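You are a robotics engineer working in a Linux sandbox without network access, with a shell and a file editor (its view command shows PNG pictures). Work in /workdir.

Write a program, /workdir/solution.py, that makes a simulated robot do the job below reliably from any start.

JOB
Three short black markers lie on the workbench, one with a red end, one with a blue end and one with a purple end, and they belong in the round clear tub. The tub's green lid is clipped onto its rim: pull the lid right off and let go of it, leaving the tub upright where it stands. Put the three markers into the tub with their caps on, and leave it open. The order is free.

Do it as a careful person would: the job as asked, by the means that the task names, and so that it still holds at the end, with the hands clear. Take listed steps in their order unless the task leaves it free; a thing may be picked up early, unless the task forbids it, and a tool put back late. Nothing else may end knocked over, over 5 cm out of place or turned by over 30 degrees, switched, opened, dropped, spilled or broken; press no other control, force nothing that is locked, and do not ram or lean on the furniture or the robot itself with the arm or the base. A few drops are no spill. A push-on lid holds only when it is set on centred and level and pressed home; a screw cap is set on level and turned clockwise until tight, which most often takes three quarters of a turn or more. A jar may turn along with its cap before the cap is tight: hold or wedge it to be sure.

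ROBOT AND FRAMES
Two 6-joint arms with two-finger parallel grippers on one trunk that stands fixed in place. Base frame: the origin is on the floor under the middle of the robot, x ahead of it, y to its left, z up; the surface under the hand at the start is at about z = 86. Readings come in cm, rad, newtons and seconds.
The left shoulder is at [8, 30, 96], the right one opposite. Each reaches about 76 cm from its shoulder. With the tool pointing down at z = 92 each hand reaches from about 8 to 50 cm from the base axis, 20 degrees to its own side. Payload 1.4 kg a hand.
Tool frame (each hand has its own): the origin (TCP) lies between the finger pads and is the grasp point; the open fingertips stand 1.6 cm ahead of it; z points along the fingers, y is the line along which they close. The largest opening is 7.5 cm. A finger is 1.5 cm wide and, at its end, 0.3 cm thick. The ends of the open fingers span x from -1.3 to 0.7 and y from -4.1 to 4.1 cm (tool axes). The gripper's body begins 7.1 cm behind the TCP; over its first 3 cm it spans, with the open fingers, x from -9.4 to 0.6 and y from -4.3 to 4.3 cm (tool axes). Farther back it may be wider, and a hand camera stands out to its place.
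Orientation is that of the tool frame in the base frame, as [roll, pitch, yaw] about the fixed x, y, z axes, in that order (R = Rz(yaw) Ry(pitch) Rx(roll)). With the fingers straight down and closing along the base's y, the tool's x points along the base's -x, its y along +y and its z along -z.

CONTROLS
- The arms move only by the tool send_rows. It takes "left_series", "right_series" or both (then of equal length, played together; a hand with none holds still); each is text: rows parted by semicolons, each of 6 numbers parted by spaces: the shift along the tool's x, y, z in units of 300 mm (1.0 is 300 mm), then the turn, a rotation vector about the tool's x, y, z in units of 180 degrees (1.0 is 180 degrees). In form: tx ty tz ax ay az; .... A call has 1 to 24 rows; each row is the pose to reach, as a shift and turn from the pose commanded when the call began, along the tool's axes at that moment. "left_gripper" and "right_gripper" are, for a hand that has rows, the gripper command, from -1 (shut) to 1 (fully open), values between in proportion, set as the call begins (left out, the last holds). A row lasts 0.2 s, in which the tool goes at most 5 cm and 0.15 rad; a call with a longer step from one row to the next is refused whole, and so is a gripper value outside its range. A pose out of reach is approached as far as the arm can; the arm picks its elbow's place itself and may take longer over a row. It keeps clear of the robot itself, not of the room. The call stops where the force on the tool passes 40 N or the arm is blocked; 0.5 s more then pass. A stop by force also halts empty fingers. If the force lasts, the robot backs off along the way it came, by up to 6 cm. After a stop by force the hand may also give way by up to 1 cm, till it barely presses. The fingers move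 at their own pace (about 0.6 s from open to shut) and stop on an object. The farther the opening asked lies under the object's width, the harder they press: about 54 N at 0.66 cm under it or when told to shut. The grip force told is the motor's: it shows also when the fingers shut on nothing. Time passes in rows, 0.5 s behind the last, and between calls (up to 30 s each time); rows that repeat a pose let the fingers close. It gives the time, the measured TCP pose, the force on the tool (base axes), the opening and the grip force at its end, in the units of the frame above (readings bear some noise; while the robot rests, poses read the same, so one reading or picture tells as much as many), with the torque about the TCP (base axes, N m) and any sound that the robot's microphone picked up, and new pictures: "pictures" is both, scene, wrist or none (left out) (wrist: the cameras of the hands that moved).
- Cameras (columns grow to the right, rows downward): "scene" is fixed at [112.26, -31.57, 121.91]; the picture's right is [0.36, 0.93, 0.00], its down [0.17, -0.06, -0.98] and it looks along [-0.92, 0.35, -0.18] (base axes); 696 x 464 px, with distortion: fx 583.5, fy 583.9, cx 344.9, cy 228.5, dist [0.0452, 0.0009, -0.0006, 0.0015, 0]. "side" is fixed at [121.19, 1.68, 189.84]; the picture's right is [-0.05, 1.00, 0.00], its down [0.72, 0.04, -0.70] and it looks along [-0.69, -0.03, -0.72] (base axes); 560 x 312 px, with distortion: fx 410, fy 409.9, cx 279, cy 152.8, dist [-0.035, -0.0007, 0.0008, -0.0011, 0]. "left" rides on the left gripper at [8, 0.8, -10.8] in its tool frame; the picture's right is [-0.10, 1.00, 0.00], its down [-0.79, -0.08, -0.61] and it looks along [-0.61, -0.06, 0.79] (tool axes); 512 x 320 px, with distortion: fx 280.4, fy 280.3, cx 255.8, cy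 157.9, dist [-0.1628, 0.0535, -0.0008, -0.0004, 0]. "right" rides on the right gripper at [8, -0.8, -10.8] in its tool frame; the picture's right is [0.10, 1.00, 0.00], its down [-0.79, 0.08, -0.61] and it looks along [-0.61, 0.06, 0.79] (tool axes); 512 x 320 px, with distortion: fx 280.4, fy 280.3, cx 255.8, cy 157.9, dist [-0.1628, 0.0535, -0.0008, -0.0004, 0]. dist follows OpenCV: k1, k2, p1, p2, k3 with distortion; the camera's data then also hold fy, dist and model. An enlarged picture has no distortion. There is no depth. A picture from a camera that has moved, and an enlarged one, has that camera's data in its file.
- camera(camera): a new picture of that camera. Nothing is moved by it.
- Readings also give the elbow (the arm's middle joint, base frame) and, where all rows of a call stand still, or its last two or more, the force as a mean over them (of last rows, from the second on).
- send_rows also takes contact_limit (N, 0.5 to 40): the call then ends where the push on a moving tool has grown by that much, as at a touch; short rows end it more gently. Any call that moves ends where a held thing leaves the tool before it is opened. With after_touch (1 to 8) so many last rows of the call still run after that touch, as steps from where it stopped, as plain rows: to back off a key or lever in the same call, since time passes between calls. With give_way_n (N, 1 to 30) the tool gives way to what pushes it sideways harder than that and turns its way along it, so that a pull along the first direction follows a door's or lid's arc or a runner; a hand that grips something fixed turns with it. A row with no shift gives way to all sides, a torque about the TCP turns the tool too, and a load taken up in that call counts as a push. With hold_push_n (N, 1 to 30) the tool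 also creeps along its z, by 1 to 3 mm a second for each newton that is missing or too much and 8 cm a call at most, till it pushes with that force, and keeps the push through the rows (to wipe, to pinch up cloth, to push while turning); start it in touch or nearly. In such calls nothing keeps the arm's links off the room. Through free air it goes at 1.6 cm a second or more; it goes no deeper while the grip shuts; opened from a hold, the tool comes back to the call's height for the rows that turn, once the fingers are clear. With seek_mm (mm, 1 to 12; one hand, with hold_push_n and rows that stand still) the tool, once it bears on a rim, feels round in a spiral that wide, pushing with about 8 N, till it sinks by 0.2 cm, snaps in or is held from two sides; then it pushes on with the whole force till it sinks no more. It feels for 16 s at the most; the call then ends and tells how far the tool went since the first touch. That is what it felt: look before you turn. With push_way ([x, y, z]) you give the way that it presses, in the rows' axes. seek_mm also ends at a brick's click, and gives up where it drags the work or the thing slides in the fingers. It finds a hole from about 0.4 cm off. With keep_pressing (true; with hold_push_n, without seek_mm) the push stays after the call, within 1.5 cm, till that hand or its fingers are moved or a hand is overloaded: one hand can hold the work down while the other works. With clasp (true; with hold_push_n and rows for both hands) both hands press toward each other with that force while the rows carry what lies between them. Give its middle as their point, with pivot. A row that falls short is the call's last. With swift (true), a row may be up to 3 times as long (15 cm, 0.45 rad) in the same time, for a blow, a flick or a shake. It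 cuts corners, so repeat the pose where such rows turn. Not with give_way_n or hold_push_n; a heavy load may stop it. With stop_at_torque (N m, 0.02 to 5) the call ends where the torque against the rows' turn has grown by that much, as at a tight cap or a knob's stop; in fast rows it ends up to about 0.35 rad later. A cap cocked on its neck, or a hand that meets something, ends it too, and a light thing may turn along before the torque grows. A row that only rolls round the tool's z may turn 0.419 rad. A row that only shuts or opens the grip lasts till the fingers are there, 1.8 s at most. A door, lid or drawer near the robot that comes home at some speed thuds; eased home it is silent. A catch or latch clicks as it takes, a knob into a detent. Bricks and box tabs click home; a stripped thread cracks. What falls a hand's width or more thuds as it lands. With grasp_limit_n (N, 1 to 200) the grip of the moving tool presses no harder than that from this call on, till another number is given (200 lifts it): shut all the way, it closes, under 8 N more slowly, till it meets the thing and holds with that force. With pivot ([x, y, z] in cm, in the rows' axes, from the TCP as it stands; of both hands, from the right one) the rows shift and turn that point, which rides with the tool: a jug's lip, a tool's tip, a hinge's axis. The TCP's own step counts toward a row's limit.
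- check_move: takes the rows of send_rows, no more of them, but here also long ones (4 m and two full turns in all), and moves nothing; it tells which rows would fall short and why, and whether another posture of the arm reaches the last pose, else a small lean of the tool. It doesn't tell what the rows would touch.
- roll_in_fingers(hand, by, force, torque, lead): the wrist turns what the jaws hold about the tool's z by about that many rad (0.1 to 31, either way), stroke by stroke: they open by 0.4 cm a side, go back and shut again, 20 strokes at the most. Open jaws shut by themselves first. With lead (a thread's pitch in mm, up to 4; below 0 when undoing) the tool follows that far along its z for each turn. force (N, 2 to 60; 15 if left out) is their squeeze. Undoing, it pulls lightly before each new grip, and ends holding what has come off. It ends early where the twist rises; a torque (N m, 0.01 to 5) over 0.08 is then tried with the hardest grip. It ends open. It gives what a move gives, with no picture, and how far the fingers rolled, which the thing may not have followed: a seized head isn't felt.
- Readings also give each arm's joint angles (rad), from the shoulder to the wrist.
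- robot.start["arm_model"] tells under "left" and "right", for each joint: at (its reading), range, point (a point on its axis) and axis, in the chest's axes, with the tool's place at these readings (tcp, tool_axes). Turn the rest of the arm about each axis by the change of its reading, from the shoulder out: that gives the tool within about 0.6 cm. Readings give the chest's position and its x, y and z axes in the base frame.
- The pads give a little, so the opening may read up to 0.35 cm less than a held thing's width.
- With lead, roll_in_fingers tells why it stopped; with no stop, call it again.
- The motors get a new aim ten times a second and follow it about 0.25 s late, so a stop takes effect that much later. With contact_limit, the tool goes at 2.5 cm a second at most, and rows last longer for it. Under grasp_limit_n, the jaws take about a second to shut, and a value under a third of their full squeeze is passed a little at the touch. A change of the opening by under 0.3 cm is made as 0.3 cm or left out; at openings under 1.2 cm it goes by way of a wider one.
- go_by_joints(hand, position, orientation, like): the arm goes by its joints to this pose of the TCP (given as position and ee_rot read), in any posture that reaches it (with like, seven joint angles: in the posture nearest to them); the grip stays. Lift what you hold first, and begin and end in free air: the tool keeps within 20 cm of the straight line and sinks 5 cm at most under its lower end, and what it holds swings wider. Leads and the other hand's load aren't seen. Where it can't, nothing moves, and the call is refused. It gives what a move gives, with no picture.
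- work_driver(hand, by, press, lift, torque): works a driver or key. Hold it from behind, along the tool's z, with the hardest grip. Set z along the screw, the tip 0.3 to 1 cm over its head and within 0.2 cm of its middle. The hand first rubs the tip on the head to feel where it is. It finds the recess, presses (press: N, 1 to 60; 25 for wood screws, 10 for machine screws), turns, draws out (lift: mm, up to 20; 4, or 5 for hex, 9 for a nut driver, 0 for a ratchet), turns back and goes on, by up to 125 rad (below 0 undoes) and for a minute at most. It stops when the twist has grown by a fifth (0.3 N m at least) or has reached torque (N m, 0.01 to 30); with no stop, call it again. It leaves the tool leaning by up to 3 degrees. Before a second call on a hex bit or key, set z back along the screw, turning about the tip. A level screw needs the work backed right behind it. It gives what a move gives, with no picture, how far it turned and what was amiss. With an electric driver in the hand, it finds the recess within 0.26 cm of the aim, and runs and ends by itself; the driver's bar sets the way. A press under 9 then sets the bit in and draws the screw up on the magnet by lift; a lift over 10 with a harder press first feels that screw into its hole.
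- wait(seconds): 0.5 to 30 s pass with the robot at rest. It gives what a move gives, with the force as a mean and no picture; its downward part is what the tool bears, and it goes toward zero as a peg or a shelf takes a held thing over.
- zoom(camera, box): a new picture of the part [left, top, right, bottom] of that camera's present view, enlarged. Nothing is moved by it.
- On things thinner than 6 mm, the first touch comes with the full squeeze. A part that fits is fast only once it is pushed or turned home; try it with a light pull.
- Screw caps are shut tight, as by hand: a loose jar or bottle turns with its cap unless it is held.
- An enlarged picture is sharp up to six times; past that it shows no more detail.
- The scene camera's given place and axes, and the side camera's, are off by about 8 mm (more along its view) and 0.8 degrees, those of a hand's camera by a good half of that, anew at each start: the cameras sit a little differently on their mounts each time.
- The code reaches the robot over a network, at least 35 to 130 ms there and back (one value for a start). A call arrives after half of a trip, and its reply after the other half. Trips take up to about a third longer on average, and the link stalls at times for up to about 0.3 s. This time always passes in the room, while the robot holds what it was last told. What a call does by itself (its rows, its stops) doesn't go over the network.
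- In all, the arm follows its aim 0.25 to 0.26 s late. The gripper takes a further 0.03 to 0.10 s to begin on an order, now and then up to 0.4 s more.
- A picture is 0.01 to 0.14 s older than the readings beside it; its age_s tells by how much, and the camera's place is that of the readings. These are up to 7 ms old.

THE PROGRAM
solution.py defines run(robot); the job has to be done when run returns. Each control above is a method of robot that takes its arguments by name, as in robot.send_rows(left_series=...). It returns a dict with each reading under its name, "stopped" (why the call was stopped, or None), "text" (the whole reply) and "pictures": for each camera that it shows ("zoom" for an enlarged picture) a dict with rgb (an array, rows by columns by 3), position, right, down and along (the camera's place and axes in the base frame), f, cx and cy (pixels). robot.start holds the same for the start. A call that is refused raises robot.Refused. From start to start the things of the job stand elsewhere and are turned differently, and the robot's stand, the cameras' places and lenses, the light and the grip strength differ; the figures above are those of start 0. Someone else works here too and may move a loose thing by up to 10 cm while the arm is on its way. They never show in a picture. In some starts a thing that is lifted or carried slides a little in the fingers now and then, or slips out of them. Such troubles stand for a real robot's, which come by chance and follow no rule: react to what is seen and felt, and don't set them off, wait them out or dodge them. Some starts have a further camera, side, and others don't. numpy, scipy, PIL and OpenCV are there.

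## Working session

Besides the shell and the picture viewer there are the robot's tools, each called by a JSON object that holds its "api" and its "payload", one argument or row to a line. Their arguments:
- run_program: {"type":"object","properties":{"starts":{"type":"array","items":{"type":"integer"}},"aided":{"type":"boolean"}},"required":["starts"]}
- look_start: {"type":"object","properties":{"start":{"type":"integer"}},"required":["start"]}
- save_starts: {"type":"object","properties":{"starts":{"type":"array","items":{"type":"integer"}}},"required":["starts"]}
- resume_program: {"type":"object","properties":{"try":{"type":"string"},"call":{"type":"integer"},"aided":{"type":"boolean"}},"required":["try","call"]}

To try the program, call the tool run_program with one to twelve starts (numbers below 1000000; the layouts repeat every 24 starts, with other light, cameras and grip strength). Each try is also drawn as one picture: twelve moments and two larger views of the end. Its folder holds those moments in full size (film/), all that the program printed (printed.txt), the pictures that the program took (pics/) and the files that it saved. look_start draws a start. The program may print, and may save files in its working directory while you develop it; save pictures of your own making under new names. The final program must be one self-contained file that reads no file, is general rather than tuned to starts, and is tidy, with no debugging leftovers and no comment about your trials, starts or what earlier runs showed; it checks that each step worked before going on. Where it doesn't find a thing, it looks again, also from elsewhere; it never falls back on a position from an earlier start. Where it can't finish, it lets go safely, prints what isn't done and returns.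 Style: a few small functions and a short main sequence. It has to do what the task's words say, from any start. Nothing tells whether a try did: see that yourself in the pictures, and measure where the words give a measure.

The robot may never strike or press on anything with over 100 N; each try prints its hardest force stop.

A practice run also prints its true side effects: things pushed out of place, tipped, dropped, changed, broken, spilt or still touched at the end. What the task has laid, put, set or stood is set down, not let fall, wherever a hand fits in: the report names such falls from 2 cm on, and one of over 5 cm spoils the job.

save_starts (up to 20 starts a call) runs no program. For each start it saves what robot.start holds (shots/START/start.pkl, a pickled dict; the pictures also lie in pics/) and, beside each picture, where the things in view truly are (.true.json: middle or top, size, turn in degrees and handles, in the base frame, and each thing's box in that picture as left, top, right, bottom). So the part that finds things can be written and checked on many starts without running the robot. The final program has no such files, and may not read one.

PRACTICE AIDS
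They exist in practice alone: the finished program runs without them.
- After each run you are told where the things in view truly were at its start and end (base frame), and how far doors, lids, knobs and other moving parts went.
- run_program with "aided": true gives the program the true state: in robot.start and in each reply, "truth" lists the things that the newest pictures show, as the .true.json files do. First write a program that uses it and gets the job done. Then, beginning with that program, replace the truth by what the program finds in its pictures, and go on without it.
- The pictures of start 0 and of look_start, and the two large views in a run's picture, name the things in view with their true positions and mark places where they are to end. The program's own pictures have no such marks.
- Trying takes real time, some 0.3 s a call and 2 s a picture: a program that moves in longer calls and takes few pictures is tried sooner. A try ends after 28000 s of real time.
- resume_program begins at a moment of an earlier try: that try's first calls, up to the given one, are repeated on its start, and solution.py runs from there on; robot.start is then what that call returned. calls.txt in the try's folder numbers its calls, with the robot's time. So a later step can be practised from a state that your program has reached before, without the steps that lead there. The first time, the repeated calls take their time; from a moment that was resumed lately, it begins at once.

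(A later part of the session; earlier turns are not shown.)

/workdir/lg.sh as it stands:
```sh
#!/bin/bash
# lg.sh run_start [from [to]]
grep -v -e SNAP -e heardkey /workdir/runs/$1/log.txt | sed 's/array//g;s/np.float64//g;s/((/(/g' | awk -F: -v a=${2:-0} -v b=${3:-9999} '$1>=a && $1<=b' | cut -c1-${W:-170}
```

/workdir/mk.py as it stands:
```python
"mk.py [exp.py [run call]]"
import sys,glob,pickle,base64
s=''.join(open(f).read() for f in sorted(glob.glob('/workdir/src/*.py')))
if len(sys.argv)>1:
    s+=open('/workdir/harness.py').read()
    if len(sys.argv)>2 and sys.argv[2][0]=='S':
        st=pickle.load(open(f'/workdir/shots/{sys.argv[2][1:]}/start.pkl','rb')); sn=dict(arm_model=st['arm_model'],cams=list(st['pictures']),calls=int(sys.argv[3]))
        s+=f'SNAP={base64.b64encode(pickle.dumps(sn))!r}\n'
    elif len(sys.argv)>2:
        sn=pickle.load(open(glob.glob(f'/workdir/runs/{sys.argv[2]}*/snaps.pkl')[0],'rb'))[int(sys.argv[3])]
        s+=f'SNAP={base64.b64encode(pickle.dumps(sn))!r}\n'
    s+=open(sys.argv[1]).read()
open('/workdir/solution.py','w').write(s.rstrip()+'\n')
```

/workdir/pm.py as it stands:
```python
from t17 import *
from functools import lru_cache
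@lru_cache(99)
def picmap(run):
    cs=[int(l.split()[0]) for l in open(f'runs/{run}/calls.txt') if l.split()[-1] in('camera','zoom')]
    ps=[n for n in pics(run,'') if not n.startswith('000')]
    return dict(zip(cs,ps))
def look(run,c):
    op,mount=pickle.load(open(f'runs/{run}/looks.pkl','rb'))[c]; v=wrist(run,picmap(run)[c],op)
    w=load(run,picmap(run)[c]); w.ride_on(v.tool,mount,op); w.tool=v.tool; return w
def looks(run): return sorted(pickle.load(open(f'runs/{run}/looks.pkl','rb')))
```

{"api": "run_program", "payload": {
  "starts": [19170,279,16143],
  "aided": true
}}

```text
start 19170: the program ran to its end; ended at 444 s after 235 calls; force stops 0; side effects: none; picture: runs/046_start19170/film.png
truly, at the start (base frame, cm): parts tub middle [49.1, -14.3, 91.5], turned -125.0 degrees; mini marker middle [52.3, 0.0, 86.9], turned -90.0 degrees; mini marker middle [58.3, 6.0, 86.9], turned -90.0 degrees; mini marker middle [52.3, 13.0, 86.9], turned -90.0 degrees; marker cap middle [49.3, 13.0, 86.9], turned -90.0 degrees; parts tub lid middle [49.1, -14.3, 96.7], turned -125.0 degrees; marker cap middle [55.3, 6.0, 86.9], turned -90.0 degrees; marker cap middle [49.3, 0.0, 86.9], turned -90.0 degrees; thick printed peg middle [70.5, -29.5, 87.5], turned -90.0 degrees; printed peg middle [72.0, -24.5, 87.5], turned -90.0 degrees; printed hook middle [73.1, -36.6, 86.4], turned -140.0 degrees; model kit runner middle [76.0, 21.0, 86.3], turned -84.0 degrees; model wheel middle [74.7, 18.3, 86.3], turned -84.0 degrees; model gear middle [77.5, 24.2, 86.3], turned -84.0 degrees; index card middle [73.0, -11.5, 86.1], turned -94.0 degrees; printed roller middle [77.8, 41.4, 89.5], turned -90.0 degrees
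truly, at the end (base frame, cm): parts tub middle [49.9, -12.9, 91.5], turned -133.0 degrees; mini marker middle [50.9, -14.1, 87.3], turned -66.0 degrees; mini marker middle [49.9, -12.9, 88.1], turned 91.0 degrees; mini marker middle [49.8, -11.4, 87.2], turned -70.0 degrees; parts tub lid middle [49.5, -32.6, 86.5], turned -156.0 degrees; marker cap middle [47.1, -14.0, 88.0], turned 90.0 degrees; marker cap middle [48.1, -15.3, 87.3], turned -66.0 degrees; marker cap middle [47.0, -12.5, 87.2], turned -70.0 degrees; thick printed peg middle [70.5, -29.5, 87.5], turned -90.0 degrees
truly, parts that move: bent steel tab turns from -20 (shut) to 70 (open) degrees: 40 at the start, 40 to 40 on the way, 40 at the end
113: setback: the marker is not where it was
123: setback: out of the right hand's reach
234: done

start 279: the program ran to its end; ended at 546 s after 294 calls; force stops 0; side effects: none; picture: runs/046_start279/film.png
truly, at the start (base frame, cm): parts tub middle [52.7, -11.8, 91.5], turned -88.0 degrees; mini marker middle [57.3, 0.0, 86.9], turned -90.0 degrees; mini marker middle [63.3, 6.0, 86.9], turned -90.0 degrees; mini marker middle [57.3, 13.0, 86.9], turned -90.0 degrees; marker cap middle [54.3, 13.0, 86.9], turned -90.0 degrees; parts tub lid middle [52.7, -11.8, 96.7], turned -88.0 degrees; marker cap middle [60.3, 6.0, 86.9], turned -90.0 degrees; marker cap middle [54.3, 0.0, 86.9], turned -90.0 degrees; model kit runner middle [81.0, 21.0, 86.3], turned -84.0 degrees; model wheel middle [79.7, 18.3, 86.3], turned -84.0 degrees; model gear middle [82.5, 24.2, 86.3], turned -84.0 degrees; bent steel tab middle [82.2, 37.0, 88.7], turned to 40.0 degrees (shut -20.0, open 70.0); printed roller middle [82.8, 41.4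, 89.5], turned -90.0 degrees
truly, at the end (base frame, cm): parts tub middle [53.0, -11.2, 91.5], turned -87.0 degrees; mini marker middle [53.9, -12.3, 87.2], turned 113.0 degrees; mini marker middle [53.1, -11.1, 88.2], turned -73.0 degrees; mini marker middle [52.9, -9.7, 87.2], turned 108.0 degrees; parts tub lid middle [55.4, -32.8, 86.5], turned -111.0 degrees; marker cap middle [50.3, -12.2, 88.0], turned -73.0 degrees; marker cap middle [51.2, -13.4, 87.2], turned 113.0 degrees; marker cap middle [50.1, -10.6, 87.2], turned 108.0 degrees
truly, parts that move: bent steel tab turns from -20 (shut) to 70 (open) degrees: 40 at the start, 40 to 40 on the way, 40 at the end
293: done

start 16143: the program ran to its end; ended at 530 s after 288 calls; force stops 0; side effects: none; picture: runs/046_start16143/film.png
truly, at the start (base frame, cm): parts tub middle [52.7, -11.8, 91.5], turned -88.0 degrees; mini marker middle [57.3, 0.0, 86.9], turned -90.0 degrees; mini marker middle [63.3, 6.0, 86.9], turned -90.0 degrees; mini marker middle [57.3, 13.0, 86.9], turned -90.0 degrees; marker cap middle [54.3, 13.0, 86.9], turned -90.0 degrees; parts tub lid middle [52.7, -11.8, 96.7], turned -88.0 degrees; marker cap middle [60.3, 6.0, 86.9], turned -90.0 degrees; marker cap middle [54.3, 0.0, 86.9], turned -90.0 degrees; thick printed peg middle [75.5, -29.5, 87.5], turned -90.0 degrees; printed peg middle [77.0, -24.5, 87.5], turned -90.0 degrees; printed hook middle [78.1, -36.6, 86.4], turned -140.0 degrees; model wheel middle [79.7, 18.3, 86.3], turned -84.0 degrees; model kit runner middle [81.0, 21.0, 86.3], turned -84.0 degrees; model gear middle [82.5, 24.2, 86.3], turned -84.0 degrees; index card middle [78.0, -11.5, 86.1], turned -94.0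 degrees; printed roller middle [82.8, 41.4, 89.5], turned -90.0 degrees
truly, at the end (base frame, cm): parts tub middle [52.8, -10.6, 91.5], turned -86.0 degrees; mini marker middle [52.8, -9.3, 87.2], turned 112.0 degrees; mini marker middle [53.3, -10.0, 88.7], turned 112.0 degrees; mini marker middle [53.7, -10.8, 87.2], turned -68.0 degrees; parts tub lid middle [55.6, -30.4, 86.5], turned -117.0 degrees; marker cap middle [50.5, -11.2, 88.7], turned 112.0 degrees; marker cap middle [50.9, -12.0, 87.2], turned -68.0 degrees; marker cap middle [50.0, -10.4, 87.2], turned 112.0 degrees
truly, parts that move: bent steel tab turns from -20 (shut) to 70 (open) degrees: 40 at the start, 40 to 40 on the way, 40 at the end
287: done
```

```bash
cd /workdir && python mk.py && wc -l solution.py cand_045.py && diff solution.py cand_045.py; ls; cat l2.sh
```

```text
  1271 solution.py
  1271 cand_045.py
  2542 total
145c145
<         self.front = np.inf  # the least x that is known to be well in from the bench's edge
---
>         self.front = np.inf  # the least x at which a thing was seen on the bench
1220c1220
<     rig.front = min(rig.front, rig.tub[0] + 3, *(marker.centre[0] for marker in markers))
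---
>     rig.front = min(rig.front, rig.tub[0], *(marker.centre[0] for marker in markers))
1225c1225
<     """A free place that both hands reach, well in from the bench's edge."""
---
>     """A free place that both hands reach, no nearer to the bench's edge than things have lain."""
1228c1228
<     return find_spot(rig, wanted, 6, (farther < 58) & (BENCH[..., 0] > min(rig.front, 54) - 1))
---
>     return find_spot(rig, wanted, 6, (farther < 58) & (BENCH[..., 0] > min(rig.front, 54) - 2))
cand_044.py
cand_045.py
cands.pkl
cl.sh
dev.py
drift.py
drops.py
dv.py
e1.py
e2.py
e3.py
e4.py
e5.py
e6.py
e7.py
e8.py
ed.py
exp.py
fallback_037.py
harness.py
ident.py
kin.py
l2.sh
lg.sh
lib.py
mk.py
mk.sh
mont.py
old_sol.py
pics
pm.py
runs
shots
show.py
solution.py
src
start0
sv.py
t1.py
t10.py
t11.py
t12.py
t13.py
t14.py
t15.py
t16.py
t17.py
t18.py
t19.py
t2.py
t20.py
t21.py
t22.py
t23.py
t24.py
t25.py
t26.py
t27.py
t28.py
t29.py
t3.py
t30.py
t31.py
t32.py
t33.py
t34.pkl
t34.py
t35.py
t36.py
t37.pkl
t37.py
t38.py
t39.py
t4.py
t40.py
t41.py
t42.py
t43.py
t44.py
t45.py
t46.py
t47.py
t48.py
t49.py
t5.py
t6.py
t7.py
t8.py
t9.py
truth.py
v
vis.py
x1.py
x10.py
x11.py
x12.py
x13.py
x14.py
x2.py
x3.py
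x4.py
x5.py
x6.py
x7.py
x8.py
x9.py
#!/bin/bash
./lg.sh $@ | sed 's/|tub\[.*//' | grep -v ': m\['
```

```bash
cd /workdir && ls -d */ | head -50; ls -d runs/04[56]* 2>/dev/null | head -30; ./l2.sh 046_start19170 100 125 | cut -c1-220 | head -90
```

```text
pics/
runs/
shots/
src/
start0/
v/
runs/045_start13116
runs/045_start14125
runs/045_start15134
runs/045_start16143
runs/045_start17152
runs/045_start18161
runs/045_start19170
runs/045_start20179
runs/045_start21188
runs/045_start22197
runs/045_start23206
runs/045_start24215
runs/046_start16143
runs/046_start19170
runs/046_start279
100: see_held ([1.4 -0 0.2]) 57)
100: see_tub ([50.8 -13.5 95.6]) 'true' ([49.9 -12.9 97 ]) 0.46)
104: pregrip 2.7 [51.5 -13.2 93.5] [5 2 1] mk [50.2 -12.8 93.2] tub [49.9 -12.9 91.5] 0
105: grip right 2.7 0.0
108: see_tub ([50.7 -13 95.2]) 'true' ([49.9 -12.9 97 ]) 0.59)
110: see_markers [([49.8 12.9 83.7]) 4 ([52.3 13 86.9])) ([54.6 5.4 85.6]) 3 ([58.3 6 86.9]))]
110: choose_grasp ([54.6 5.4 85.6]) ('right' -1 52 10 0))
113: see_markers [([52.2 12.3 84.7]) 2 ([52.3 13 86.9])) ([59.4 5.7 84.6]) 4 ([58.3 6 86.9]))]
113: setback: the marker is not where it was
116: see_tub ([50.8 -13.2 95.2]) 'true' ([49.9 -12.9 97 ]) 0.59)
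118: see_markers [([49.8 13 83.6]) 4 ([52.3 13 86.9])) ([54.5 5.4 85.8]) 4 ([58.3 6 86.9])) ([50.8 -13.6 84.9]) 24 ([50.2 -13.1 87.2]))]
118: choose_grasp ([49.8 13 83.6]) ('right' -1 52 20 0))
121: see_markers [([53.1 13 84.9]) 3 ([52.3 13 86.9])) ([59.3 6.1 85.4]) 5 ([58.3 6 86.9]))]
123: see_markers [([60.5 5.5 85.6]) 5 ([58.3 6 86.9]))]
123: setback: out of the right hand's reach
124: OOR right can: row 4 (row 4: the arm can't take that pose from this posture; short by 1.9 cm and 0.0 rad)
```

{"api": "run_program", "payload": {
  "starts": [25224,28251,29260,31278,33296,36323,38341,40359,41368,43386,45404,47422]
}}

```text
start 25224: the program ran to its end; ended at 328 s after 182 calls; force stops 0; side effects: none; picture: runs/047_start25224/film.png
truly, at the start (base frame, cm): parts tub middle [50.1, -11.9, 91.5], turned 95.0 degrees; mini marker middle [47.3, 0.0, 86.9], turned -90.0 degrees; mini marker middle [53.3, 6.0, 86.9], turned -90.0 degrees; mini marker middle [47.3, 13.0, 86.9], turned -90.0 degrees; marker cap middle [44.3, 13.0, 86.9], turned -90.0 degrees; parts tub lid middle [50.1, -11.9, 96.7], turned 95.0 degrees; thick printed peg middle [65.5, -29.5, 87.5], turned -90.0 degrees; marker cap middle [50.3, 6.0, 86.9], turned -90.0 degrees; printed peg middle [67.0, -24.5, 87.5], turned -90.0 degrees; printed hook middle [68.1, -36.6, 86.4], turned -140.0 degrees; marker cap middle [44.3, 0.0, 86.9], turned -90.0 degrees; model kit runner middle [71.0, 21.0, 86.3], turned -84.0 degrees; model gear middle [72.5, 24.2, 86.3], turned -84.0 degrees; model wheel middle [69.7, 18.3, 86.3], turned -84.0 degrees; bent steel tab middle [72.2, 37.0, 88.7], turned to 40.0 degrees (shut -20.0, open 70.0); index card middle [68.0, -11.5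, 86.1], turned -94.0 degrees
truly, at the end (base frame, cm): parts tub middle [50.8, -11.3, 91.5], turned 95.0 degrees; mini marker middle [50.7, -9.8, 87.2], turned 107.0 degrees; mini marker middle [51.7, -12.5, 87.2], turned -69.0 degrees; mini marker middle [50.9, -11.3, 88.1], turned -74.0 degrees; parts tub lid middle [47.5, -29.2, 86.5], turned 74.0 degrees; marker cap middle [48.9, -13.6, 87.2], turned -69.0 degrees; marker cap middle [48.1, -12.2, 88.0], turned -74.0 degrees; marker cap middle [47.8, -10.7, 87.2], turned 107.0 degrees; thick printed peg middle [65.5, -29.5, 87.5], turned -90.0 degrees; printed peg middle [67.0, -24.5, 87.5], turned -90.0 degrees; printed hook middle [68.1, -36.6, 86.4], turned -140.0 degrees; bent steel tab middle [72.2, 37.0, 88.7], turned to 40.0 degrees (shut -20.0, open 70.0); model kit runner middle [71.0, 21.0, 86.3], turned -84.0 degrees; model gear middle [72.5, 24.2, 86.3], turned -84.0 degrees; printed roller middle [72.8, 41.4, 89.5], turned -90.0 degrees; model wheel middle [69.7, 18.3, 86.3], turned -84.0 degrees
truly, parts that move: bent steel tab turns from -20 (shut) to 70 (open) degrees: 40 at the start, 40 to 40 on the way, 40 at the end
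done

start 28251: the program ran to its end; ended at 1051 s after 500 calls; force stops 1, the hardest at 40 N; side effects: none; picture: runs/047_start28251/film.png
truly, at the start (base frame, cm): parts tub middle [59.6, -9.5, 91.5], turned -7.0 degrees; mini marker middle [52.3, 0.0, 86.9], turned -90.0 degrees; mini marker middle [58.3, 6.0, 86.9], turned -90.0 degrees; mini marker middle [52.3, 13.0, 86.9], turned -90.0 degrees; marker cap middle [49.3, 13.0, 86.9], turned -90.0 degrees; marker cap middle [55.3, 6.0, 86.9], turned -90.0 degrees; parts tub lid middle [59.6, -9.5, 96.7], turned -7.0 degrees; thick printed peg middle [70.5, -29.5, 87.5], turned -90.0 degrees; marker cap middle [49.3, 0.0, 86.9], turned -90.0 degrees; printed peg middle [72.0, -24.5, 87.5], turned -90.0 degrees; printed hook middle [73.1, -36.6, 86.4], turned -140.0 degrees; model kit runner middle [76.0, 21.0, 86.3], turned -84.0 degrees; model wheel middle [74.7, 18.3, 86.3], turned -84.0 degrees; model gear middle [77.5, 24.2, 86.3], turned -84.0 degrees; index card middle [73.0, -11.5, 86.1], turned -94.0 degrees; printed roller middle [77.8, 41.4, 89.5], turned -90.0 degrees
truly, at the end (base frame, cm): parts tub middle [60.4, -9.4, 91.5], turned -9.0 degrees; mini marker middle [60.6, -8.5, 87.3], turned -76.0 degrees; mini marker middle [60.9, -10.3, 87.3], turned -75.0 degrees; mini marker middle [60.4, -7.8, 88.8], turned -68.0 degrees; parts tub lid middle [56.2, -28.3, 86.5], turned -31.0 degrees; marker cap middle [58.1, -11.1, 87.3], turned -75.0 degrees; marker cap middle [57.5, -8.6, 88.9], turned -68.0 degrees; marker cap middle [57.7, -9.2, 87.3], turned -76.0 degrees; thick printed peg middle [70.5, -29.5, 87.5], turned -90.0 degrees; printed peg middle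 [72.0, -24.5, 87.5], turned -90.0 degrees
truly, parts that move: bench scale tare button slides from 0 (shut) to 2 (open) mm: -0 at the start, -0 to -0 on the way, -0 at the end; bent steel tab turns from -20 (shut) to 70 (open) degrees: 40 at the start, 40 to 40 on the way, 40 at the end
setback: stopped in row 3 (right hand): the force on the tool passed its limit at 40 N (the readings are from after the stop)
setback: out of the right hand's reach
setback: stopped in row 4 (right hand): the held thing left the tool
setback: the marker is not where it was
setback: the fingers missed the marker
setback: the marker is not where it was
setback: the fingers missed the marker
setback: the fingers missed the marker
setback: the fingers missed the marker
done

start 29260: the program ran to its end; ended at 314 s after 178 calls; force stops 0; side effects: none; picture: runs/047_start29260/film.png
truly, at the start (base frame, cm): parts tub middle [46.2, -25.0, 91.5], turned 2.0 degrees; mini marker middle [47.3, 0.0, 86.9], turned -90.0 degrees; mini marker middle [53.3, 6.0, 86.9], turned -90.0 degrees; mini marker middle [47.3, 13.0, 86.9], turned -90.0 degrees; marker cap middle [44.3, 13.0, 86.9], turned -90.0 degrees; parts tub lid middle [46.2, -25.0, 96.7], turned 2.0 degrees; marker cap middle [50.3, 6.0, 86.9], turned -90.0 degrees; marker cap middle [44.3, 0.0, 86.9], turned -90.0 degrees; model kit runner middle [71.0, 21.0, 86.3], turned -84.0 degrees; model gear middle [72.5, 24.2, 86.3], turned -84.0 degrees; model wheel middle [69.7, 18.3, 86.3], turned -84.0 degrees; thick printed peg middle [65.5, -29.5, 87.5], turned -90.0 degrees; printed roller middle [72.8, 41.4, 89.5], turned -90.0 degrees; printed peg middle [67.0, -24.5, 87.5], turned -90.0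 degrees; printed hook middle [68.1, -36.6, 86.4], turned -140.0 degrees; slotted bracket middle [73.2, 49.5, 88.2], slid to 0.0 (shut -0.5, open 0.5)
truly, at the end (base frame, cm): parts tub middle [47.0, -23.9, 91.5], turned 4.0 degrees; mini marker middle [47.4, -25.3, 87.2], turned -87.0 degrees; mini marker middle [47.1, -22.5, 87.2], turned 98.0 degrees; mini marker middle [47.3, -23.9, 88.1], turned -84.0 degrees; marker cap middle [44.4, -24.2, 88.3], turned -84.0 degrees; marker cap middle [44.4, -25.5, 87.2], turned -87.0 degrees; marker cap middle [44.2, -22.9, 87.2], turned 98.0 degrees; parts tub lid middle [50.5, -42.4, 86.5], turned -18.0 degrees; thick printed peg middle [65.5, -29.5, 87.5], turned -90.0 degrees; printed peg middle [67.0, -24.5, 87.5], turned -90.0 degrees; printed hook middle [68.1, -36.6, 86.4], turned -140.0 degrees; bent steel tab middle [72.2, 37.0, 88.7], turned to 40.0 degrees (shut -20.0, open 70.0)
truly, parts that move: slotted bracket slides from -5 (shut) to 5 (open) mm: 0 at the start, 0 to 0 on the way, 0 at the end; bent steel tab turns from -20 (shut) to 70 (open) degrees: 40 at the start, 40 to 40 on the way, 40 at the end; bench scale tare button slides from 0 (shut) to 2 (open) mm: -0 at the start, -0 to -0 on the way, -0 at the end
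done

start 31278: the program ran to its end; ended at 311 s after 174 calls; force stops 0; side effects: none; picture: runs/047_start31278/film.png
truly, at the start (base frame, cm): parts tub middle [47.8, -9.0, 91.5], turned 95.0 degrees; mini marker middle [42.3, 0.0, 86.9], turned -90.0 degrees; mini marker middle [48.3, 6.0, 86.9], turned -90.0 degrees; mini marker middle [42.3, 13.0, 86.9], turned -90.0 degrees; marker cap middle [39.3, 13.0, 86.9], turned -90.0 degrees; thick printed peg middle [60.5, -29.5, 87.5], turned -90.0 degrees; printed peg middle [62.0, -24.5, 87.5], turned -90.0 degrees; parts tub lid middle [47.8, -9.0, 96.7], turned 95.0 degrees; printed hook middle [63.1, -36.6, 86.4], turned -140.0 degrees; marker cap middle [45.3, 6.0, 86.9], turned -90.0 degrees; model kit runner middle [66.0, 21.0, 86.3], turned -84.0 degrees; model gear middle [67.5, 24.2, 86.3], turned -84.0 degrees; model wheel middle [64.7, 18.3, 86.3], turned -84.0 degrees; index card middle [63.0, -11.5, 86.1], turned -94.0 degrees; marker cap middle [39.3, 0.0, 86.9], turned -90.0 degrees; printed roller middle [67.8, 41.4, 89.5], turned -90.0 degrees
truly, at the end (base frame, cm): parts tub middle [48.5, -8.5, 91.5], turned 96.0 degrees; mini marker middle [48.7, -8.4, 88.2], turned -67.0 degrees; mini marker middle [48.2, -7.0, 87.2], turned -66.0 degrees; mini marker middle [49.4, -9.6, 87.2], turned 112.0 degrees; parts tub lid middle [48.4, -27.1, 86.5], turned 65.0 degrees; marker cap middle [45.9, -9.6, 88.2], turned -67.0 degrees; marker cap middle [46.6, -10.8, 87.2], turned 112.0 degrees; marker cap middle [45.5, -8.2, 87.2], turned -66.0 degrees; thick printed peg middle [60.5, -29.5, 87.5], turned -90.0 degrees; printed peg middle [62.0, -24.5, 87.5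], turned -90.0 degrees; printed hook middle [63.1, -36.6, 86.4], turned -140.0 degrees; split pin middle [66.0, 41.4, 89.6], turned -90.0 degrees; bent steel tab middle [67.2, 37.0, 88.7], turned to 40.0 degrees (shut -20.0, open 70.0); printed roller middle [67.8, 41.4, 89.5], turned -90.0 degrees; model kit runner middle [66.0, 21.0, 86.3], turned -84.0 degrees; model gear middle [67.5, 24.2, 86.3], turned -84.0 degrees
truly, parts that move: small socket screw turns from 0 (shut) to 200 (open) degrees: 0 at the start, 0 to 0 on the way, 0 at the end; bent steel tab turns from -20 (shut) to 70 (open) degrees: 40 at the start, 40 to 40 on the way, 40 at the end
done

start 33296: the program ran to its end; ended at 329 s after 182 calls; force stops 0; side effects: none; picture: runs/047_start33296/film.png
truly, at the start (base frame, cm): parts tub middle [52.9, -16.5, 91.5], turned 172.0 degrees; mini marker middle [47.3, 0.0, 86.9], turned -90.0 degrees; mini marker middle [53.3, 6.0, 86.9], turned -90.0 degrees; mini marker middle [47.3, 13.0, 86.9], turned -90.0 degrees; marker cap middle [44.3, 13.0, 86.9], turned -90.0 degrees; parts tub lid middle [52.9, -16.5, 96.7], turned 172.0 degrees; thick printed peg middle [65.5, -29.5, 87.5], turned -90.0 degrees; marker cap middle [50.3, 6.0, 86.9], turned -90.0 degrees; printed hook middle [68.1, -36.6, 86.4], turned -140.0 degrees; marker cap middle [44.3, 0.0, 86.9], turned -90.0 degrees; model kit runner middle [71.0, 21.0, 86.3], turned -84.0 degrees; model gear middle [72.5, 24.2, 86.3], turned -84.0 degrees; model wheel middle [69.7, 18.3, 86.3], turned -84.0 degrees; bent steel tab middle [72.2, 37.0, 88.7], turned to 40.0 degrees (shut -20.0, open 70.0); index card middle [68.0, -11.5, 86.1], turned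 -94.0 degrees; printed roller middle [72.8, 41.4, 89.5], turned -90.0 degrees
truly, at the end (base frame, cm): parts tub middle [54.8, -15.5, 91.5], turned 174.0 degrees; mini marker middle [55.5, -15.1, 87.2], turned -77.0 degrees; mini marker middle [53.4, -14.9, 88.8], turned -13.0 degrees; mini marker middle [55.7, -16.1, 88.6], turned -145.0 degrees; parts tub lid middle [51.5, -33.1, 86.5], turned 150.0 degrees; marker cap middle [53.0, -17.8, 89.4], turned -13.0 degrees; marker cap middle [52.6, -15.7, 87.2], turned -77.0 degrees; marker cap middle [54.8, -13.5, 89.8], turned -145.0 degrees; thick printed peg middle [65.5, -29.5, 87.5], turned -90.0 degrees; printed peg middle [67.0, -24.5, 87.5], turned -90.0 degrees; printed hook middle [68.1, -36.6, 86.4], turned -140.0 degrees; bent steel tab middle [72.2, 37.0, 88.7], turned to 40.0 degrees (shut -20.0, open 70.0)
truly, parts that move: bent steel tab turns from -20 (shut) to 70 (open) degrees: 40 at the start, 40 to 40 on the way, 40 at the end; slotted bracket slides from -5 (shut) to 5 (open) mm: 0 at the start, 0 to 0 on the way, 0 at the end
done

start 36323: the program ran to its end; ended at 439 s after 246 calls; force stops 0; side effects: none; picture: runs/047_start36323/film.png
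truly, at the start (base frame, cm): parts tub middle [50.1, -22.8, 91.5], turned -17.0 degrees; mini marker middle [52.3, 0.0, 86.9], turned -90.0 degrees; mini marker middle [58.3, 6.0, 86.9], turned -90.0 degrees; mini marker middle [52.3, 13.0, 86.9], turned -90.0 degrees; marker cap middle [49.3, 13.0, 86.9], turned -90.0 degrees; parts tub lid middle [50.1, -22.8, 96.7], turned -17.0 degrees; marker cap middle [55.3, 6.0, 86.9], turned -90.0 degrees; marker cap middle [49.3, 0.0, 86.9], turned -90.0 degrees; model kit runner middle [76.0, 21.0, 86.3], turned -84.0 degrees; model wheel middle [74.7, 18.3, 86.3], turned -84.0 degrees; thick printed peg middle [70.5, -29.5, 87.5], turned -90.0 degrees; printed peg middle [72.0, -24.5, 87.5], turned -90.0 degrees; index card middle [73.5, 3.5, 86.1], turned -87.0 degrees; printed hook middle [73.1, -36.6, 86.4], turned -140.0 degrees
truly, at the end (base frame, cm): parts tub middle [50.5, -22.3, 91.5], turned -14.0 degrees; mini marker middle [50.7, -20.8, 87.2], turned -83.0 degrees; mini marker middle [50.4, -22.3, 88.2], turned -87.0 degrees; mini marker middle [51.2, -23.5, 87.2], turned 105.0 degrees; marker cap middle [47.4, -22.8, 87.9], turned -87.0 degrees; marker cap middle [48.4, -24.3, 87.2], turned 105.0 degrees; marker cap middle [47.8, -21.2, 87.2], turned -83.0 degrees; parts tub lid middle [53.1, -40.2, 86.5], turned -38.0 degrees; thick printed peg middle [70.5, -29.5, 87.5], turned -90.0 degrees; printed peg middle [72.0, -24.5, 87.5], turned -90.0 degrees
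truly, parts that move: bench scale tare button slides from 0 (shut) to 2 (open) mm: -0 at the start, -0 to -0 on the way, -0 at the end; bent steel tab turns from -20 (shut) to 70 (open) degrees: 40 at the start, 40 to 40 on the way, 40 at the end
done

start 38341: the program ran to its end; ended at 319 s after 172 calls; force stops 0; side effects: none; picture: runs/047_start38341/film.png
truly, at the start (base frame, cm): parts tub middle [47.4, -21.8, 91.5], turned 62.0 degrees; mini marker middle [52.3, -5.0, 86.9], turned -90.0 degrees; mini marker middle [58.3, 1.0, 86.9], turned -90.0 degrees; mini marker middle [52.3, 8.0, 86.9], turned -90.0 degrees; parts tub lid middle [47.4, -21.8, 96.7], turned 62.0 degrees; marker cap middle [49.3, 8.0, 86.9], turned -90.0 degrees; marker cap middle [49.3, -5.0, 86.9], turned -90.0 degrees; marker cap middle [55.3, 1.0, 86.9], turned -90.0 degrees; printed roller middle [77.8, 36.4, 89.5], turned -90.0 degrees; model gear middle [77.5, 19.2, 86.3], turned -84.0 degrees; model kit runner middle [76.0, 16.0, 86.3], turned -84.0 degrees; model wheel middle [74.7, 13.3, 86.3], turned -84.0 degrees; slotted bracket middle [78.2, 44.5, 88.2], slid to 0.0 (shut -0.5, open 0.5); printed peg middle [72.0, -29.5, 87.5], turned -90.0 degrees; big socket screw middle [77.8, 47.0, 88.8], turned to 0.0 degrees (shut 0.0, open 200.0); index card middle [73.0, -16.5, 86.1], turned -94.0 degrees
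truly, at the end (base frame, cm): parts tub middle [47.9, -21.0, 91.5], turned 58.0 degrees; mini marker middle [48.5, -21.7, 87.2], turned -81.0 degrees; mini marker middle [48.4, -19.6, 89.0], turned 117.0 degrees; mini marker middle [48.1, -19.7, 87.3], turned -79.0 degrees; marker cap middle [45.6, -22.1, 87.2], turned -81.0 degrees; marker cap middle [45.5, -19.1, 88.9], turned 118.0 degrees; marker cap middle [45.2, -20.3, 87.3], turned -79.0 degrees; parts tub lid middle [51.8, -40.6, 86.5], turned 28.0 degrees; thick printed peg middle [70.5, -34.5, 87.5], turned -90.0 degrees; printed peg middle [72.0, -29.5, 87.5], turned -90.0 degrees
truly, parts that move: slotted bracket slides from -5 (shut) to 5 (open) mm: 0 at the start, 0 to 0 on the way, 0 at the end; big socket screw turns from 0 (shut) to 200 (open) degrees: 0 at the start, 0 to 0 on the way, 0 at the end; bent steel tab turns from -20 (shut) to 70 (open) degrees: 40 at the start, 40 to 40 on the way, 40 at the end
done

start 40359: the program ran to its end; ended at 535 s after 277 calls; force stops 0; side effects: none; picture: runs/047_start40359/film.png
truly, at the start (base frame, cm): parts tub middle [52.7, -11.8, 91.5], turned -88.0 degrees; mini marker middle [57.3, 0.0, 86.9], turned -90.0 degrees; mini marker middle [63.3, 6.0, 86.9], turned -90.0 degrees; mini marker middle [57.3, 13.0, 86.9], turned -90.0 degrees; marker cap middle [54.3, 13.0, 86.9], turned -90.0 degrees; parts tub lid middle [52.7, -11.8, 96.7], turned -88.0 degrees; marker cap middle [60.3, 6.0, 86.9], turned -90.0 degrees; marker cap middle [54.3, 0.0, 86.9], turned -90.0 degrees; thick printed peg middle [75.5, -29.5, 87.5], turned -90.0 degrees; printed peg middle [77.0, -24.5, 87.5], turned -90.0 degrees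; printed hook middle [78.1, -36.6, 86.4], turned -140.0 degrees; model kit runner middle [81.0, 21.0, 86.3], turned -84.0 degrees; model wheel middle [79.7, 18.3, 86.3], turned -84.0 degrees; model gear middle [82.5, 24.2, 86.3], turned -84.0 degrees; index card middle [78.0, -11.5, 86.1], turned -94.0 degrees; printed roller middle [82.8, 41.4, 89.5], turned -90.0 degrees
truly, at the end (base frame, cm): parts tub middle [53.1, -10.9, 91.5], turned -87.0 degrees; mini marker middle [53.1, -9.5, 87.2], turned -73.0 degrees; mini marker middle [53.1, -12.7, 88.4], turned -154.0 degrees; mini marker middle [53.7, -11.1, 87.2], turned -72.0 degrees; parts tub lid middle [54.1, -30.9, 86.5], turned -112.0 degrees; marker cap middle [50.4, -12.2, 89.4], turned -154.0 degrees; marker cap middle [50.9, -12.1, 87.2], turned -72.0 degrees; marker cap middle [50.2, -10.4, 87.2], turned -73.0 degrees
truly, parts that move: bent steel tab turns from -20 (shut) to 70 (open) degrees: 40 at the start, 40 to 40 on the way, 40 at the end
done

start 41368: the program ran to its end; ended at 326 s after 169 calls; force stops 0; side effects: none; picture: runs/047_start41368/film.png
truly, at the start (base frame, cm): parts tub middle [54.4, -15.3, 91.5], turned -6.0 degrees; mini marker middle [52.3, -5.0, 86.9], turned -90.0 degrees; mini marker middle [58.3, 1.0, 86.9], turned -90.0 degrees; mini marker middle [52.3, 8.0, 86.9], turned -90.0 degrees; parts tub lid middle [54.4, -15.3, 96.7], turned -6.0 degrees; marker cap middle [49.3, 8.0, 86.9], turned -90.0 degrees; marker cap middle [49.3, -5.0, 86.9], turned -90.0 degrees; thick printed peg middle [70.5, -34.5, 87.5], turned -90.0 degrees; printed peg middle [72.0, -29.5, 87.5], turned -90.0 degrees; marker cap middle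 [55.3, 1.0, 86.9], turned -90.0 degrees; printed hook middle [73.1, -41.6, 86.4], turned -140.0 degrees; index card middle [73.0, -16.5, 86.1], turned -94.0 degrees; printed roller middle [77.8, 36.4, 89.5], turned -90.0 degrees; model gear middle [77.5, 19.2, 86.3], turned -84.0 degrees; model kit runner middle [76.0, 16.0, 86.3], turned -84.0 degrees; model wheel middle [74.7, 13.3, 86.3], turned -84.0 degrees
truly, at the end (base frame, cm): parts tub middle [55.0, -13.4, 91.5], turned -5.0 degrees; mini marker middle [56.0, -11.9, 88.8], turned 80.0 degrees; mini marker middle [55.6, -14.5, 87.3], turned 98.0 degrees; mini marker middle [55.5, -12.7, 87.3], turned -82.0 degrees; parts tub lid middle [51.1, -33.7, 86.5], turned -32.0 degrees; marker cap middle [52.6, -14.9, 87.3], turned 98.0 degrees; marker cap middle [52.6, -13.2, 87.3], turned -82.0 degrees; marker cap middle [53.4, -10.9, 87.8], turned 80.0 degrees; thick printed peg middle [70.5, -34.5, 87.5], turned -90.0 degrees; printed peg middle [72.0, -29.5, 87.5], turned -90.0 degrees
truly, parts that move: bent steel tab turns from -20 (shut) to 70 (open) degrees: 40 at the start, 40 to 40 on the way, 40 at the end
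done

start 43386: the program ran to its end; ended at 428 s after 216 calls; force stops 0; side effects: none; picture: runs/047_start43386/film.png
truly, at the start (base frame, cm): parts tub middle [49.1, -14.3, 91.5], turned -125.0 degrees; mini marker middle [52.3, 0.0, 86.9], turned -90.0 degrees; mini marker middle [58.3, 6.0, 86.9], turned -90.0 degrees; mini marker middle [52.3, 13.0, 86.9], turned -90.0 degrees; marker cap middle [49.3, 13.0, 86.9], turned -90.0 degrees; parts tub lid middle [49.1, -14.3, 96.7], turned -125.0 degrees; marker cap middle [55.3, 6.0, 86.9], turned -90.0 degrees; thick printed peg middle [70.5, -29.5, 87.5], turned -90.0 degrees; marker cap middle [49.3, 0.0, 86.9], turned -90.0 degrees; printed peg middle [72.0, -24.5, 87.5], turned -90.0 degrees; printed hook middle [73.1, -36.6, 86.4], turned -140.0 degrees; model kit runner middle [76.0, 21.0, 86.3], turned -84.0 degrees; model wheel middle [74.7, 18.3, 86.3], turned -84.0 degrees; model gear middle [77.5, 24.2, 86.3], turned -84.0 degrees; index card middle [73.0, -11.5, 86.1], turned -94.0 degrees; printed roller middle [77.8, 41.4, 89.5], turned -90.0 degrees
truly, at the end (base frame, cm): parts tub middle [49.7, -13.2, 91.5], turned -129.0 degrees; mini marker middle [49.7, -11.8, 87.3], turned -73.0 degrees; mini marker middle [50.5, -13.1, 88.1], turned -79.0 degrees; mini marker middle [50.2, -14.6, 87.2], turned -88.0 degrees; parts tub lid middle [51.0, -34.1, 86.5], turned -160.0 degrees; marker cap middle [47.2, -14.7, 87.2], turned -88.0 degrees; marker cap middle [47.7, -13.6, 88.7], turned -79.0 degrees; marker cap middle [46.8, -12.6, 87.3], turned -73.0 degrees; thick printed peg middle [70.5, -29.5, 87.5], turned -90.0 degrees; printed peg middle [72.0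, -24.5, 87.5], turned -90.0 degrees
truly, parts that move: bent steel tab turns from -20 (shut) to 70 (open) degrees: 40 at the start, 40 to 40 on the way, 40 at the end
setback: out of the right hand's reach
done

start 45404: the program ran to its end; ended at 340 s after 179 calls; force stops 0; side effects: none; picture: runs/047_start45404/film.png
truly, at the start (base frame, cm): parts tub middle [61.4, -14.6, 91.5], turned -20.0 degrees; mini marker middle [52.3, -5.0, 86.9], turned -90.0 degrees; mini marker middle [58.3, 1.0, 86.9], turned -90.0 degrees; mini marker middle [52.3, 8.0, 86.9], turned -90.0 degrees; marker cap middle [49.3, 8.0, 86.9], turned -90.0 degrees; marker cap middle [49.3, -5.0, 86.9], turned -90.0 degrees; parts tub lid middle [61.4, -14.6, 96.7], turned -20.0 degrees; marker cap middle [55.3, 1.0, 86.9], turned -90.0 degrees; index card middle [73.0, -16.5, 86.1], turned -94.0 degrees; bent steel tab middle [77.2, 32.0, 88.7], turned to 40.0 degrees (shut -20.0, open 70.0); printed roller middle [77.8, 36.4, 89.5], turned -90.0 degrees; model gear middle [77.5, 19.2, 86.3], turned -84.0 degrees; model kit runner middle [76.0, 16.0, 86.3], turned -84.0 degrees; model wheel middle [74.7, 13.3, 86.3], turned -84.0 degrees; slotted bracket middle [78.2, 44.5, 88.2], slid to 0.0 (shut -0.5, open 0.5); big socket screw middle [77.8, 47.0, 88.8], turned to 0.0 degrees (shut 0.0, open 200.0)
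truly, at the end (base frame, cm): parts tub middle [61.6, -14.2, 91.5], turned -20.0 degrees; mini marker middle [61.8, -13.4, 87.3], turned -66.0 degrees; mini marker middle [62.5, -14.4, 88.9], turned 89.0 degrees; mini marker middle [62.4, -15.2, 87.2], turned -67.0 degrees; parts tub lid middle [58.5, -33.1, 86.5], turned -40.0 degrees; marker cap middle [59.7, -16.4, 87.2], turned -67.0 degrees; marker cap middle [59.5, -14.4, 88.9], turned 89.0 degrees; marker cap middle [59.0, -14.6, 87.3], turned -66.0 degrees; thick printed peg middle [70.5, -34.5, 87.5], turned -90.0 degrees; printed peg middle [72.0, -29.5, 87.5], turned -90.0 degrees
truly, parts that move: bent steel tab turns from -20 (shut) to 70 (open) degrees: 40 at the start, 40 to 40 on the way, 40 at the end; slotted bracket slides from -5 (shut) to 5 (open) mm: 0 at the start, 0 to 0 on the way, 0 at the end; big socket screw turns from 0 (shut) to 200 (open) degrees: 0 at the start, 0 to 0 on the way, 0 at the end
done

start 47422: the program ran to its end; ended at 325 s after 178 calls; force stops 0; side effects: none; picture: runs/047_start47422/film.png
truly, at the start (base frame, cm): parts tub middle [54.6, -26.7, 91.5], turned -48.0 degrees; mini marker middle [47.3, 0.0, 86.9], turned -90.0 degrees; mini marker middle [53.3, 6.0, 86.9], turned -90.0 degrees; mini marker middle [47.3, 13.0, 86.9], turned -90.0 degrees; marker cap middle [44.3, 13.0, 86.9], turned -90.0 degrees; parts tub lid middle [54.6, -26.7, 96.7], turned -48.0 degrees; marker cap middle [50.3, 6.0, 86.9], turned -90.0 degrees; marker cap middle [44.3, 0.0, 86.9], turned -90.0 degrees; model kit runner middle [71.0, 21.0, 86.3], turned -84.0 degrees; model gear middle [72.5, 24.2, 86.3], turned -84.0 degrees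; model wheel middle [69.7, 18.3, 86.3], turned -84.0 degrees; printed roller middle [72.8, 41.4, 89.5], turned -90.0 degrees; thick printed peg middle [65.5, -29.5, 87.5], turned -90.0 degrees; printed peg middle [67.0, -24.5, 87.5], turned -90.0 degrees; printed hook middle [68.1, -36.6, 86.4], turned -140.0 degrees; slotted bracket middle [73.2, 49.5, 88.2], slid to 0.0 (shut -0.5, open 0.5)
truly, at the end (base frame, cm): parts tub middle [55.7, -25.8, 91.5], turned -45.0 degrees; mini marker middle [56.2, -27.2, 87.2], turned -84.0 degrees; mini marker middle [56.4, -24.5, 87.7], turned 87.0 degrees; mini marker middle [55.5, -26.0, 88.3], turned -85.0 degrees; marker cap middle [52.7, -25.6, 87.6], turned -85.0 degrees; marker cap middle [53.2, -27.5, 87.2], turned -84.0 degrees; marker cap middle [53.5, -23.7, 87.4], turned 87.0 degrees; parts tub lid middle [52.8, -44.4, 86.5], turned -65.0 degrees; thick printed peg middle [65.5, -29.5, 87.5], turned -90.0 degrees; printed peg middle [67.0, -24.5, 87.5], turned -90.0 degrees; printed hook middle [68.1, -36.6, 86.4], turned -140.0 degrees; bent steel tab middle [72.2, 37.0, 88.7], turned to 40.0 degrees (shut -20.0, open 70.0); model kit runner middle [71.0, 21.0, 86.3], turned -84.0 degrees
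truly, parts that move: slotted bracket slides from -5 (shut) to 5 (open) mm: 0 at the start, 0 to 0 on the way, 0 at the end; bent steel tab turns from -20 (shut) to 70 (open) degrees: 40 at the start, 40 to 40 on the way, 40 at the end; bench scale tare button slides from 0 (shut) to 2 (open) mm: -0 at the start, -0 to -0 on the way, -0 at the end
done
```

View /workdir/runs/047_start28251/film.png

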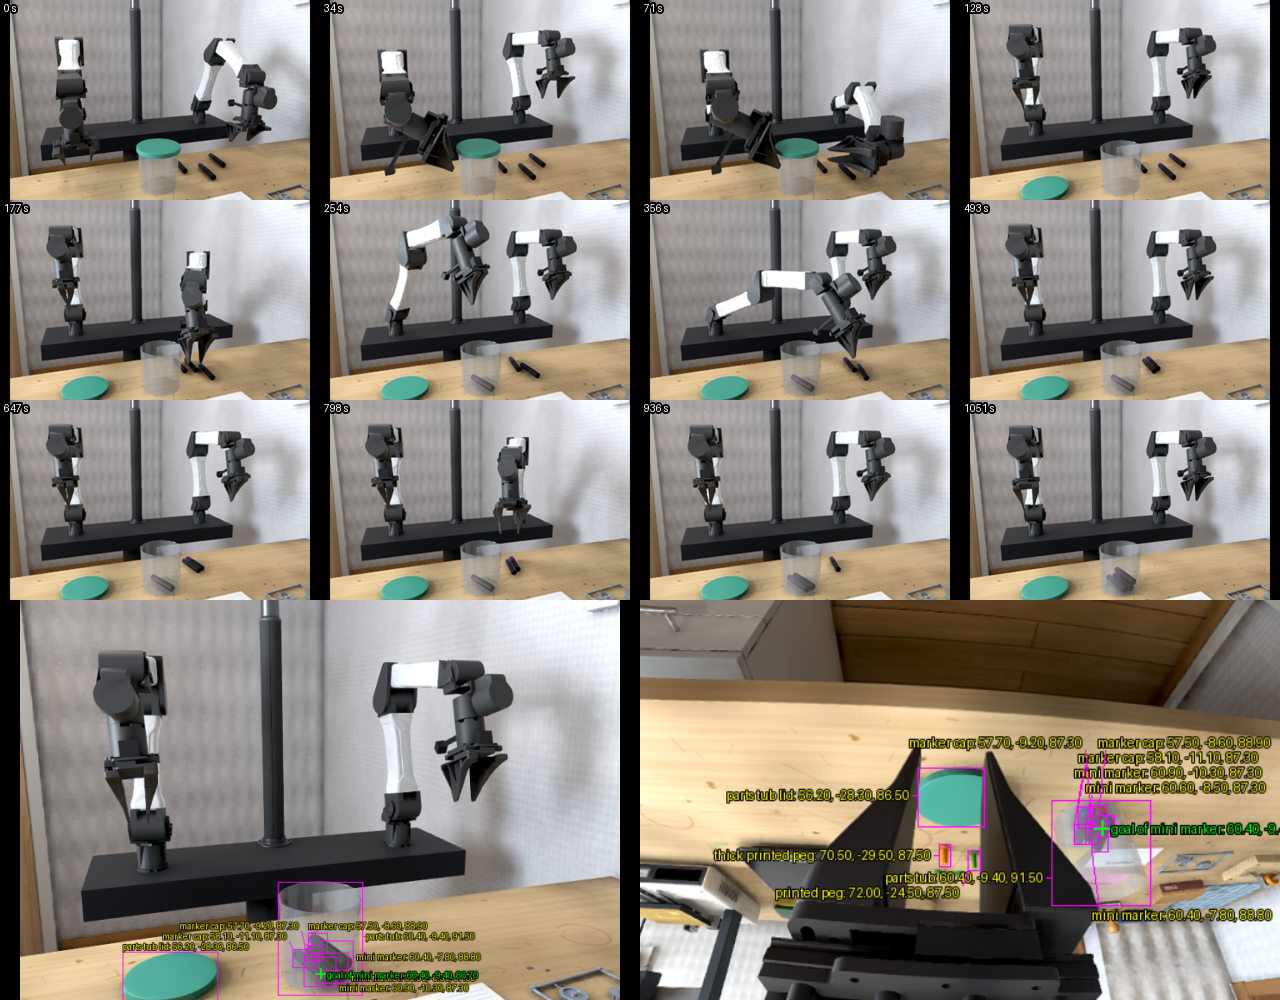

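```bash
cd /workdir && cp solution.py cand_047.py && ls runs/047_start28251 | head; ls runs/047_start28251/pics | wc -l; cat runs/047_start28251/printed.txt; head -5 runs/047_start28251/calls.txt | cut -c1-400; grep -n -i "stop\|left the" runs/047_start28251/calls.txt | cut -c1-260 | head -30; cat sv.py
```

```text
calls.txt
film
film.png
pics
printed.txt
solution.py
234
setback: stopped in row 3 (right hand): the force on the tool passed its limit at 40 N (the readings are from after the stop)
setback: out of the right hand's reach
setback: stopped in row 4 (right hand): the held thing left the tool
setback: the marker is not where it was
setback: the fingers missed the marker
setback: the marker is not where it was
setback: the fingers missed the marker
setback: the fingers missed the marker
setback: the fingers missed the marker
done
1 1.6 s send_rows
2 2.9 s send_rows
3 4.9 s send_rows
4 6.0 s send_rows
5 7.8 s send_rows
# sv.py run c1,c2 [run c..] : show the hand pictures of log calls
from pm import *
ims=[];lab=[]
for r,cs in zip(sys.argv[1::2],sys.argv[2::2]):
    for c in cs.split(','): ims.append(bgr(load(r,picmap(r)[int(c)]))); lab.append(f'{r[4:]} {c}')
cv2.imwrite('v/a.png',mont(ims,3,500,312,lab))
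```

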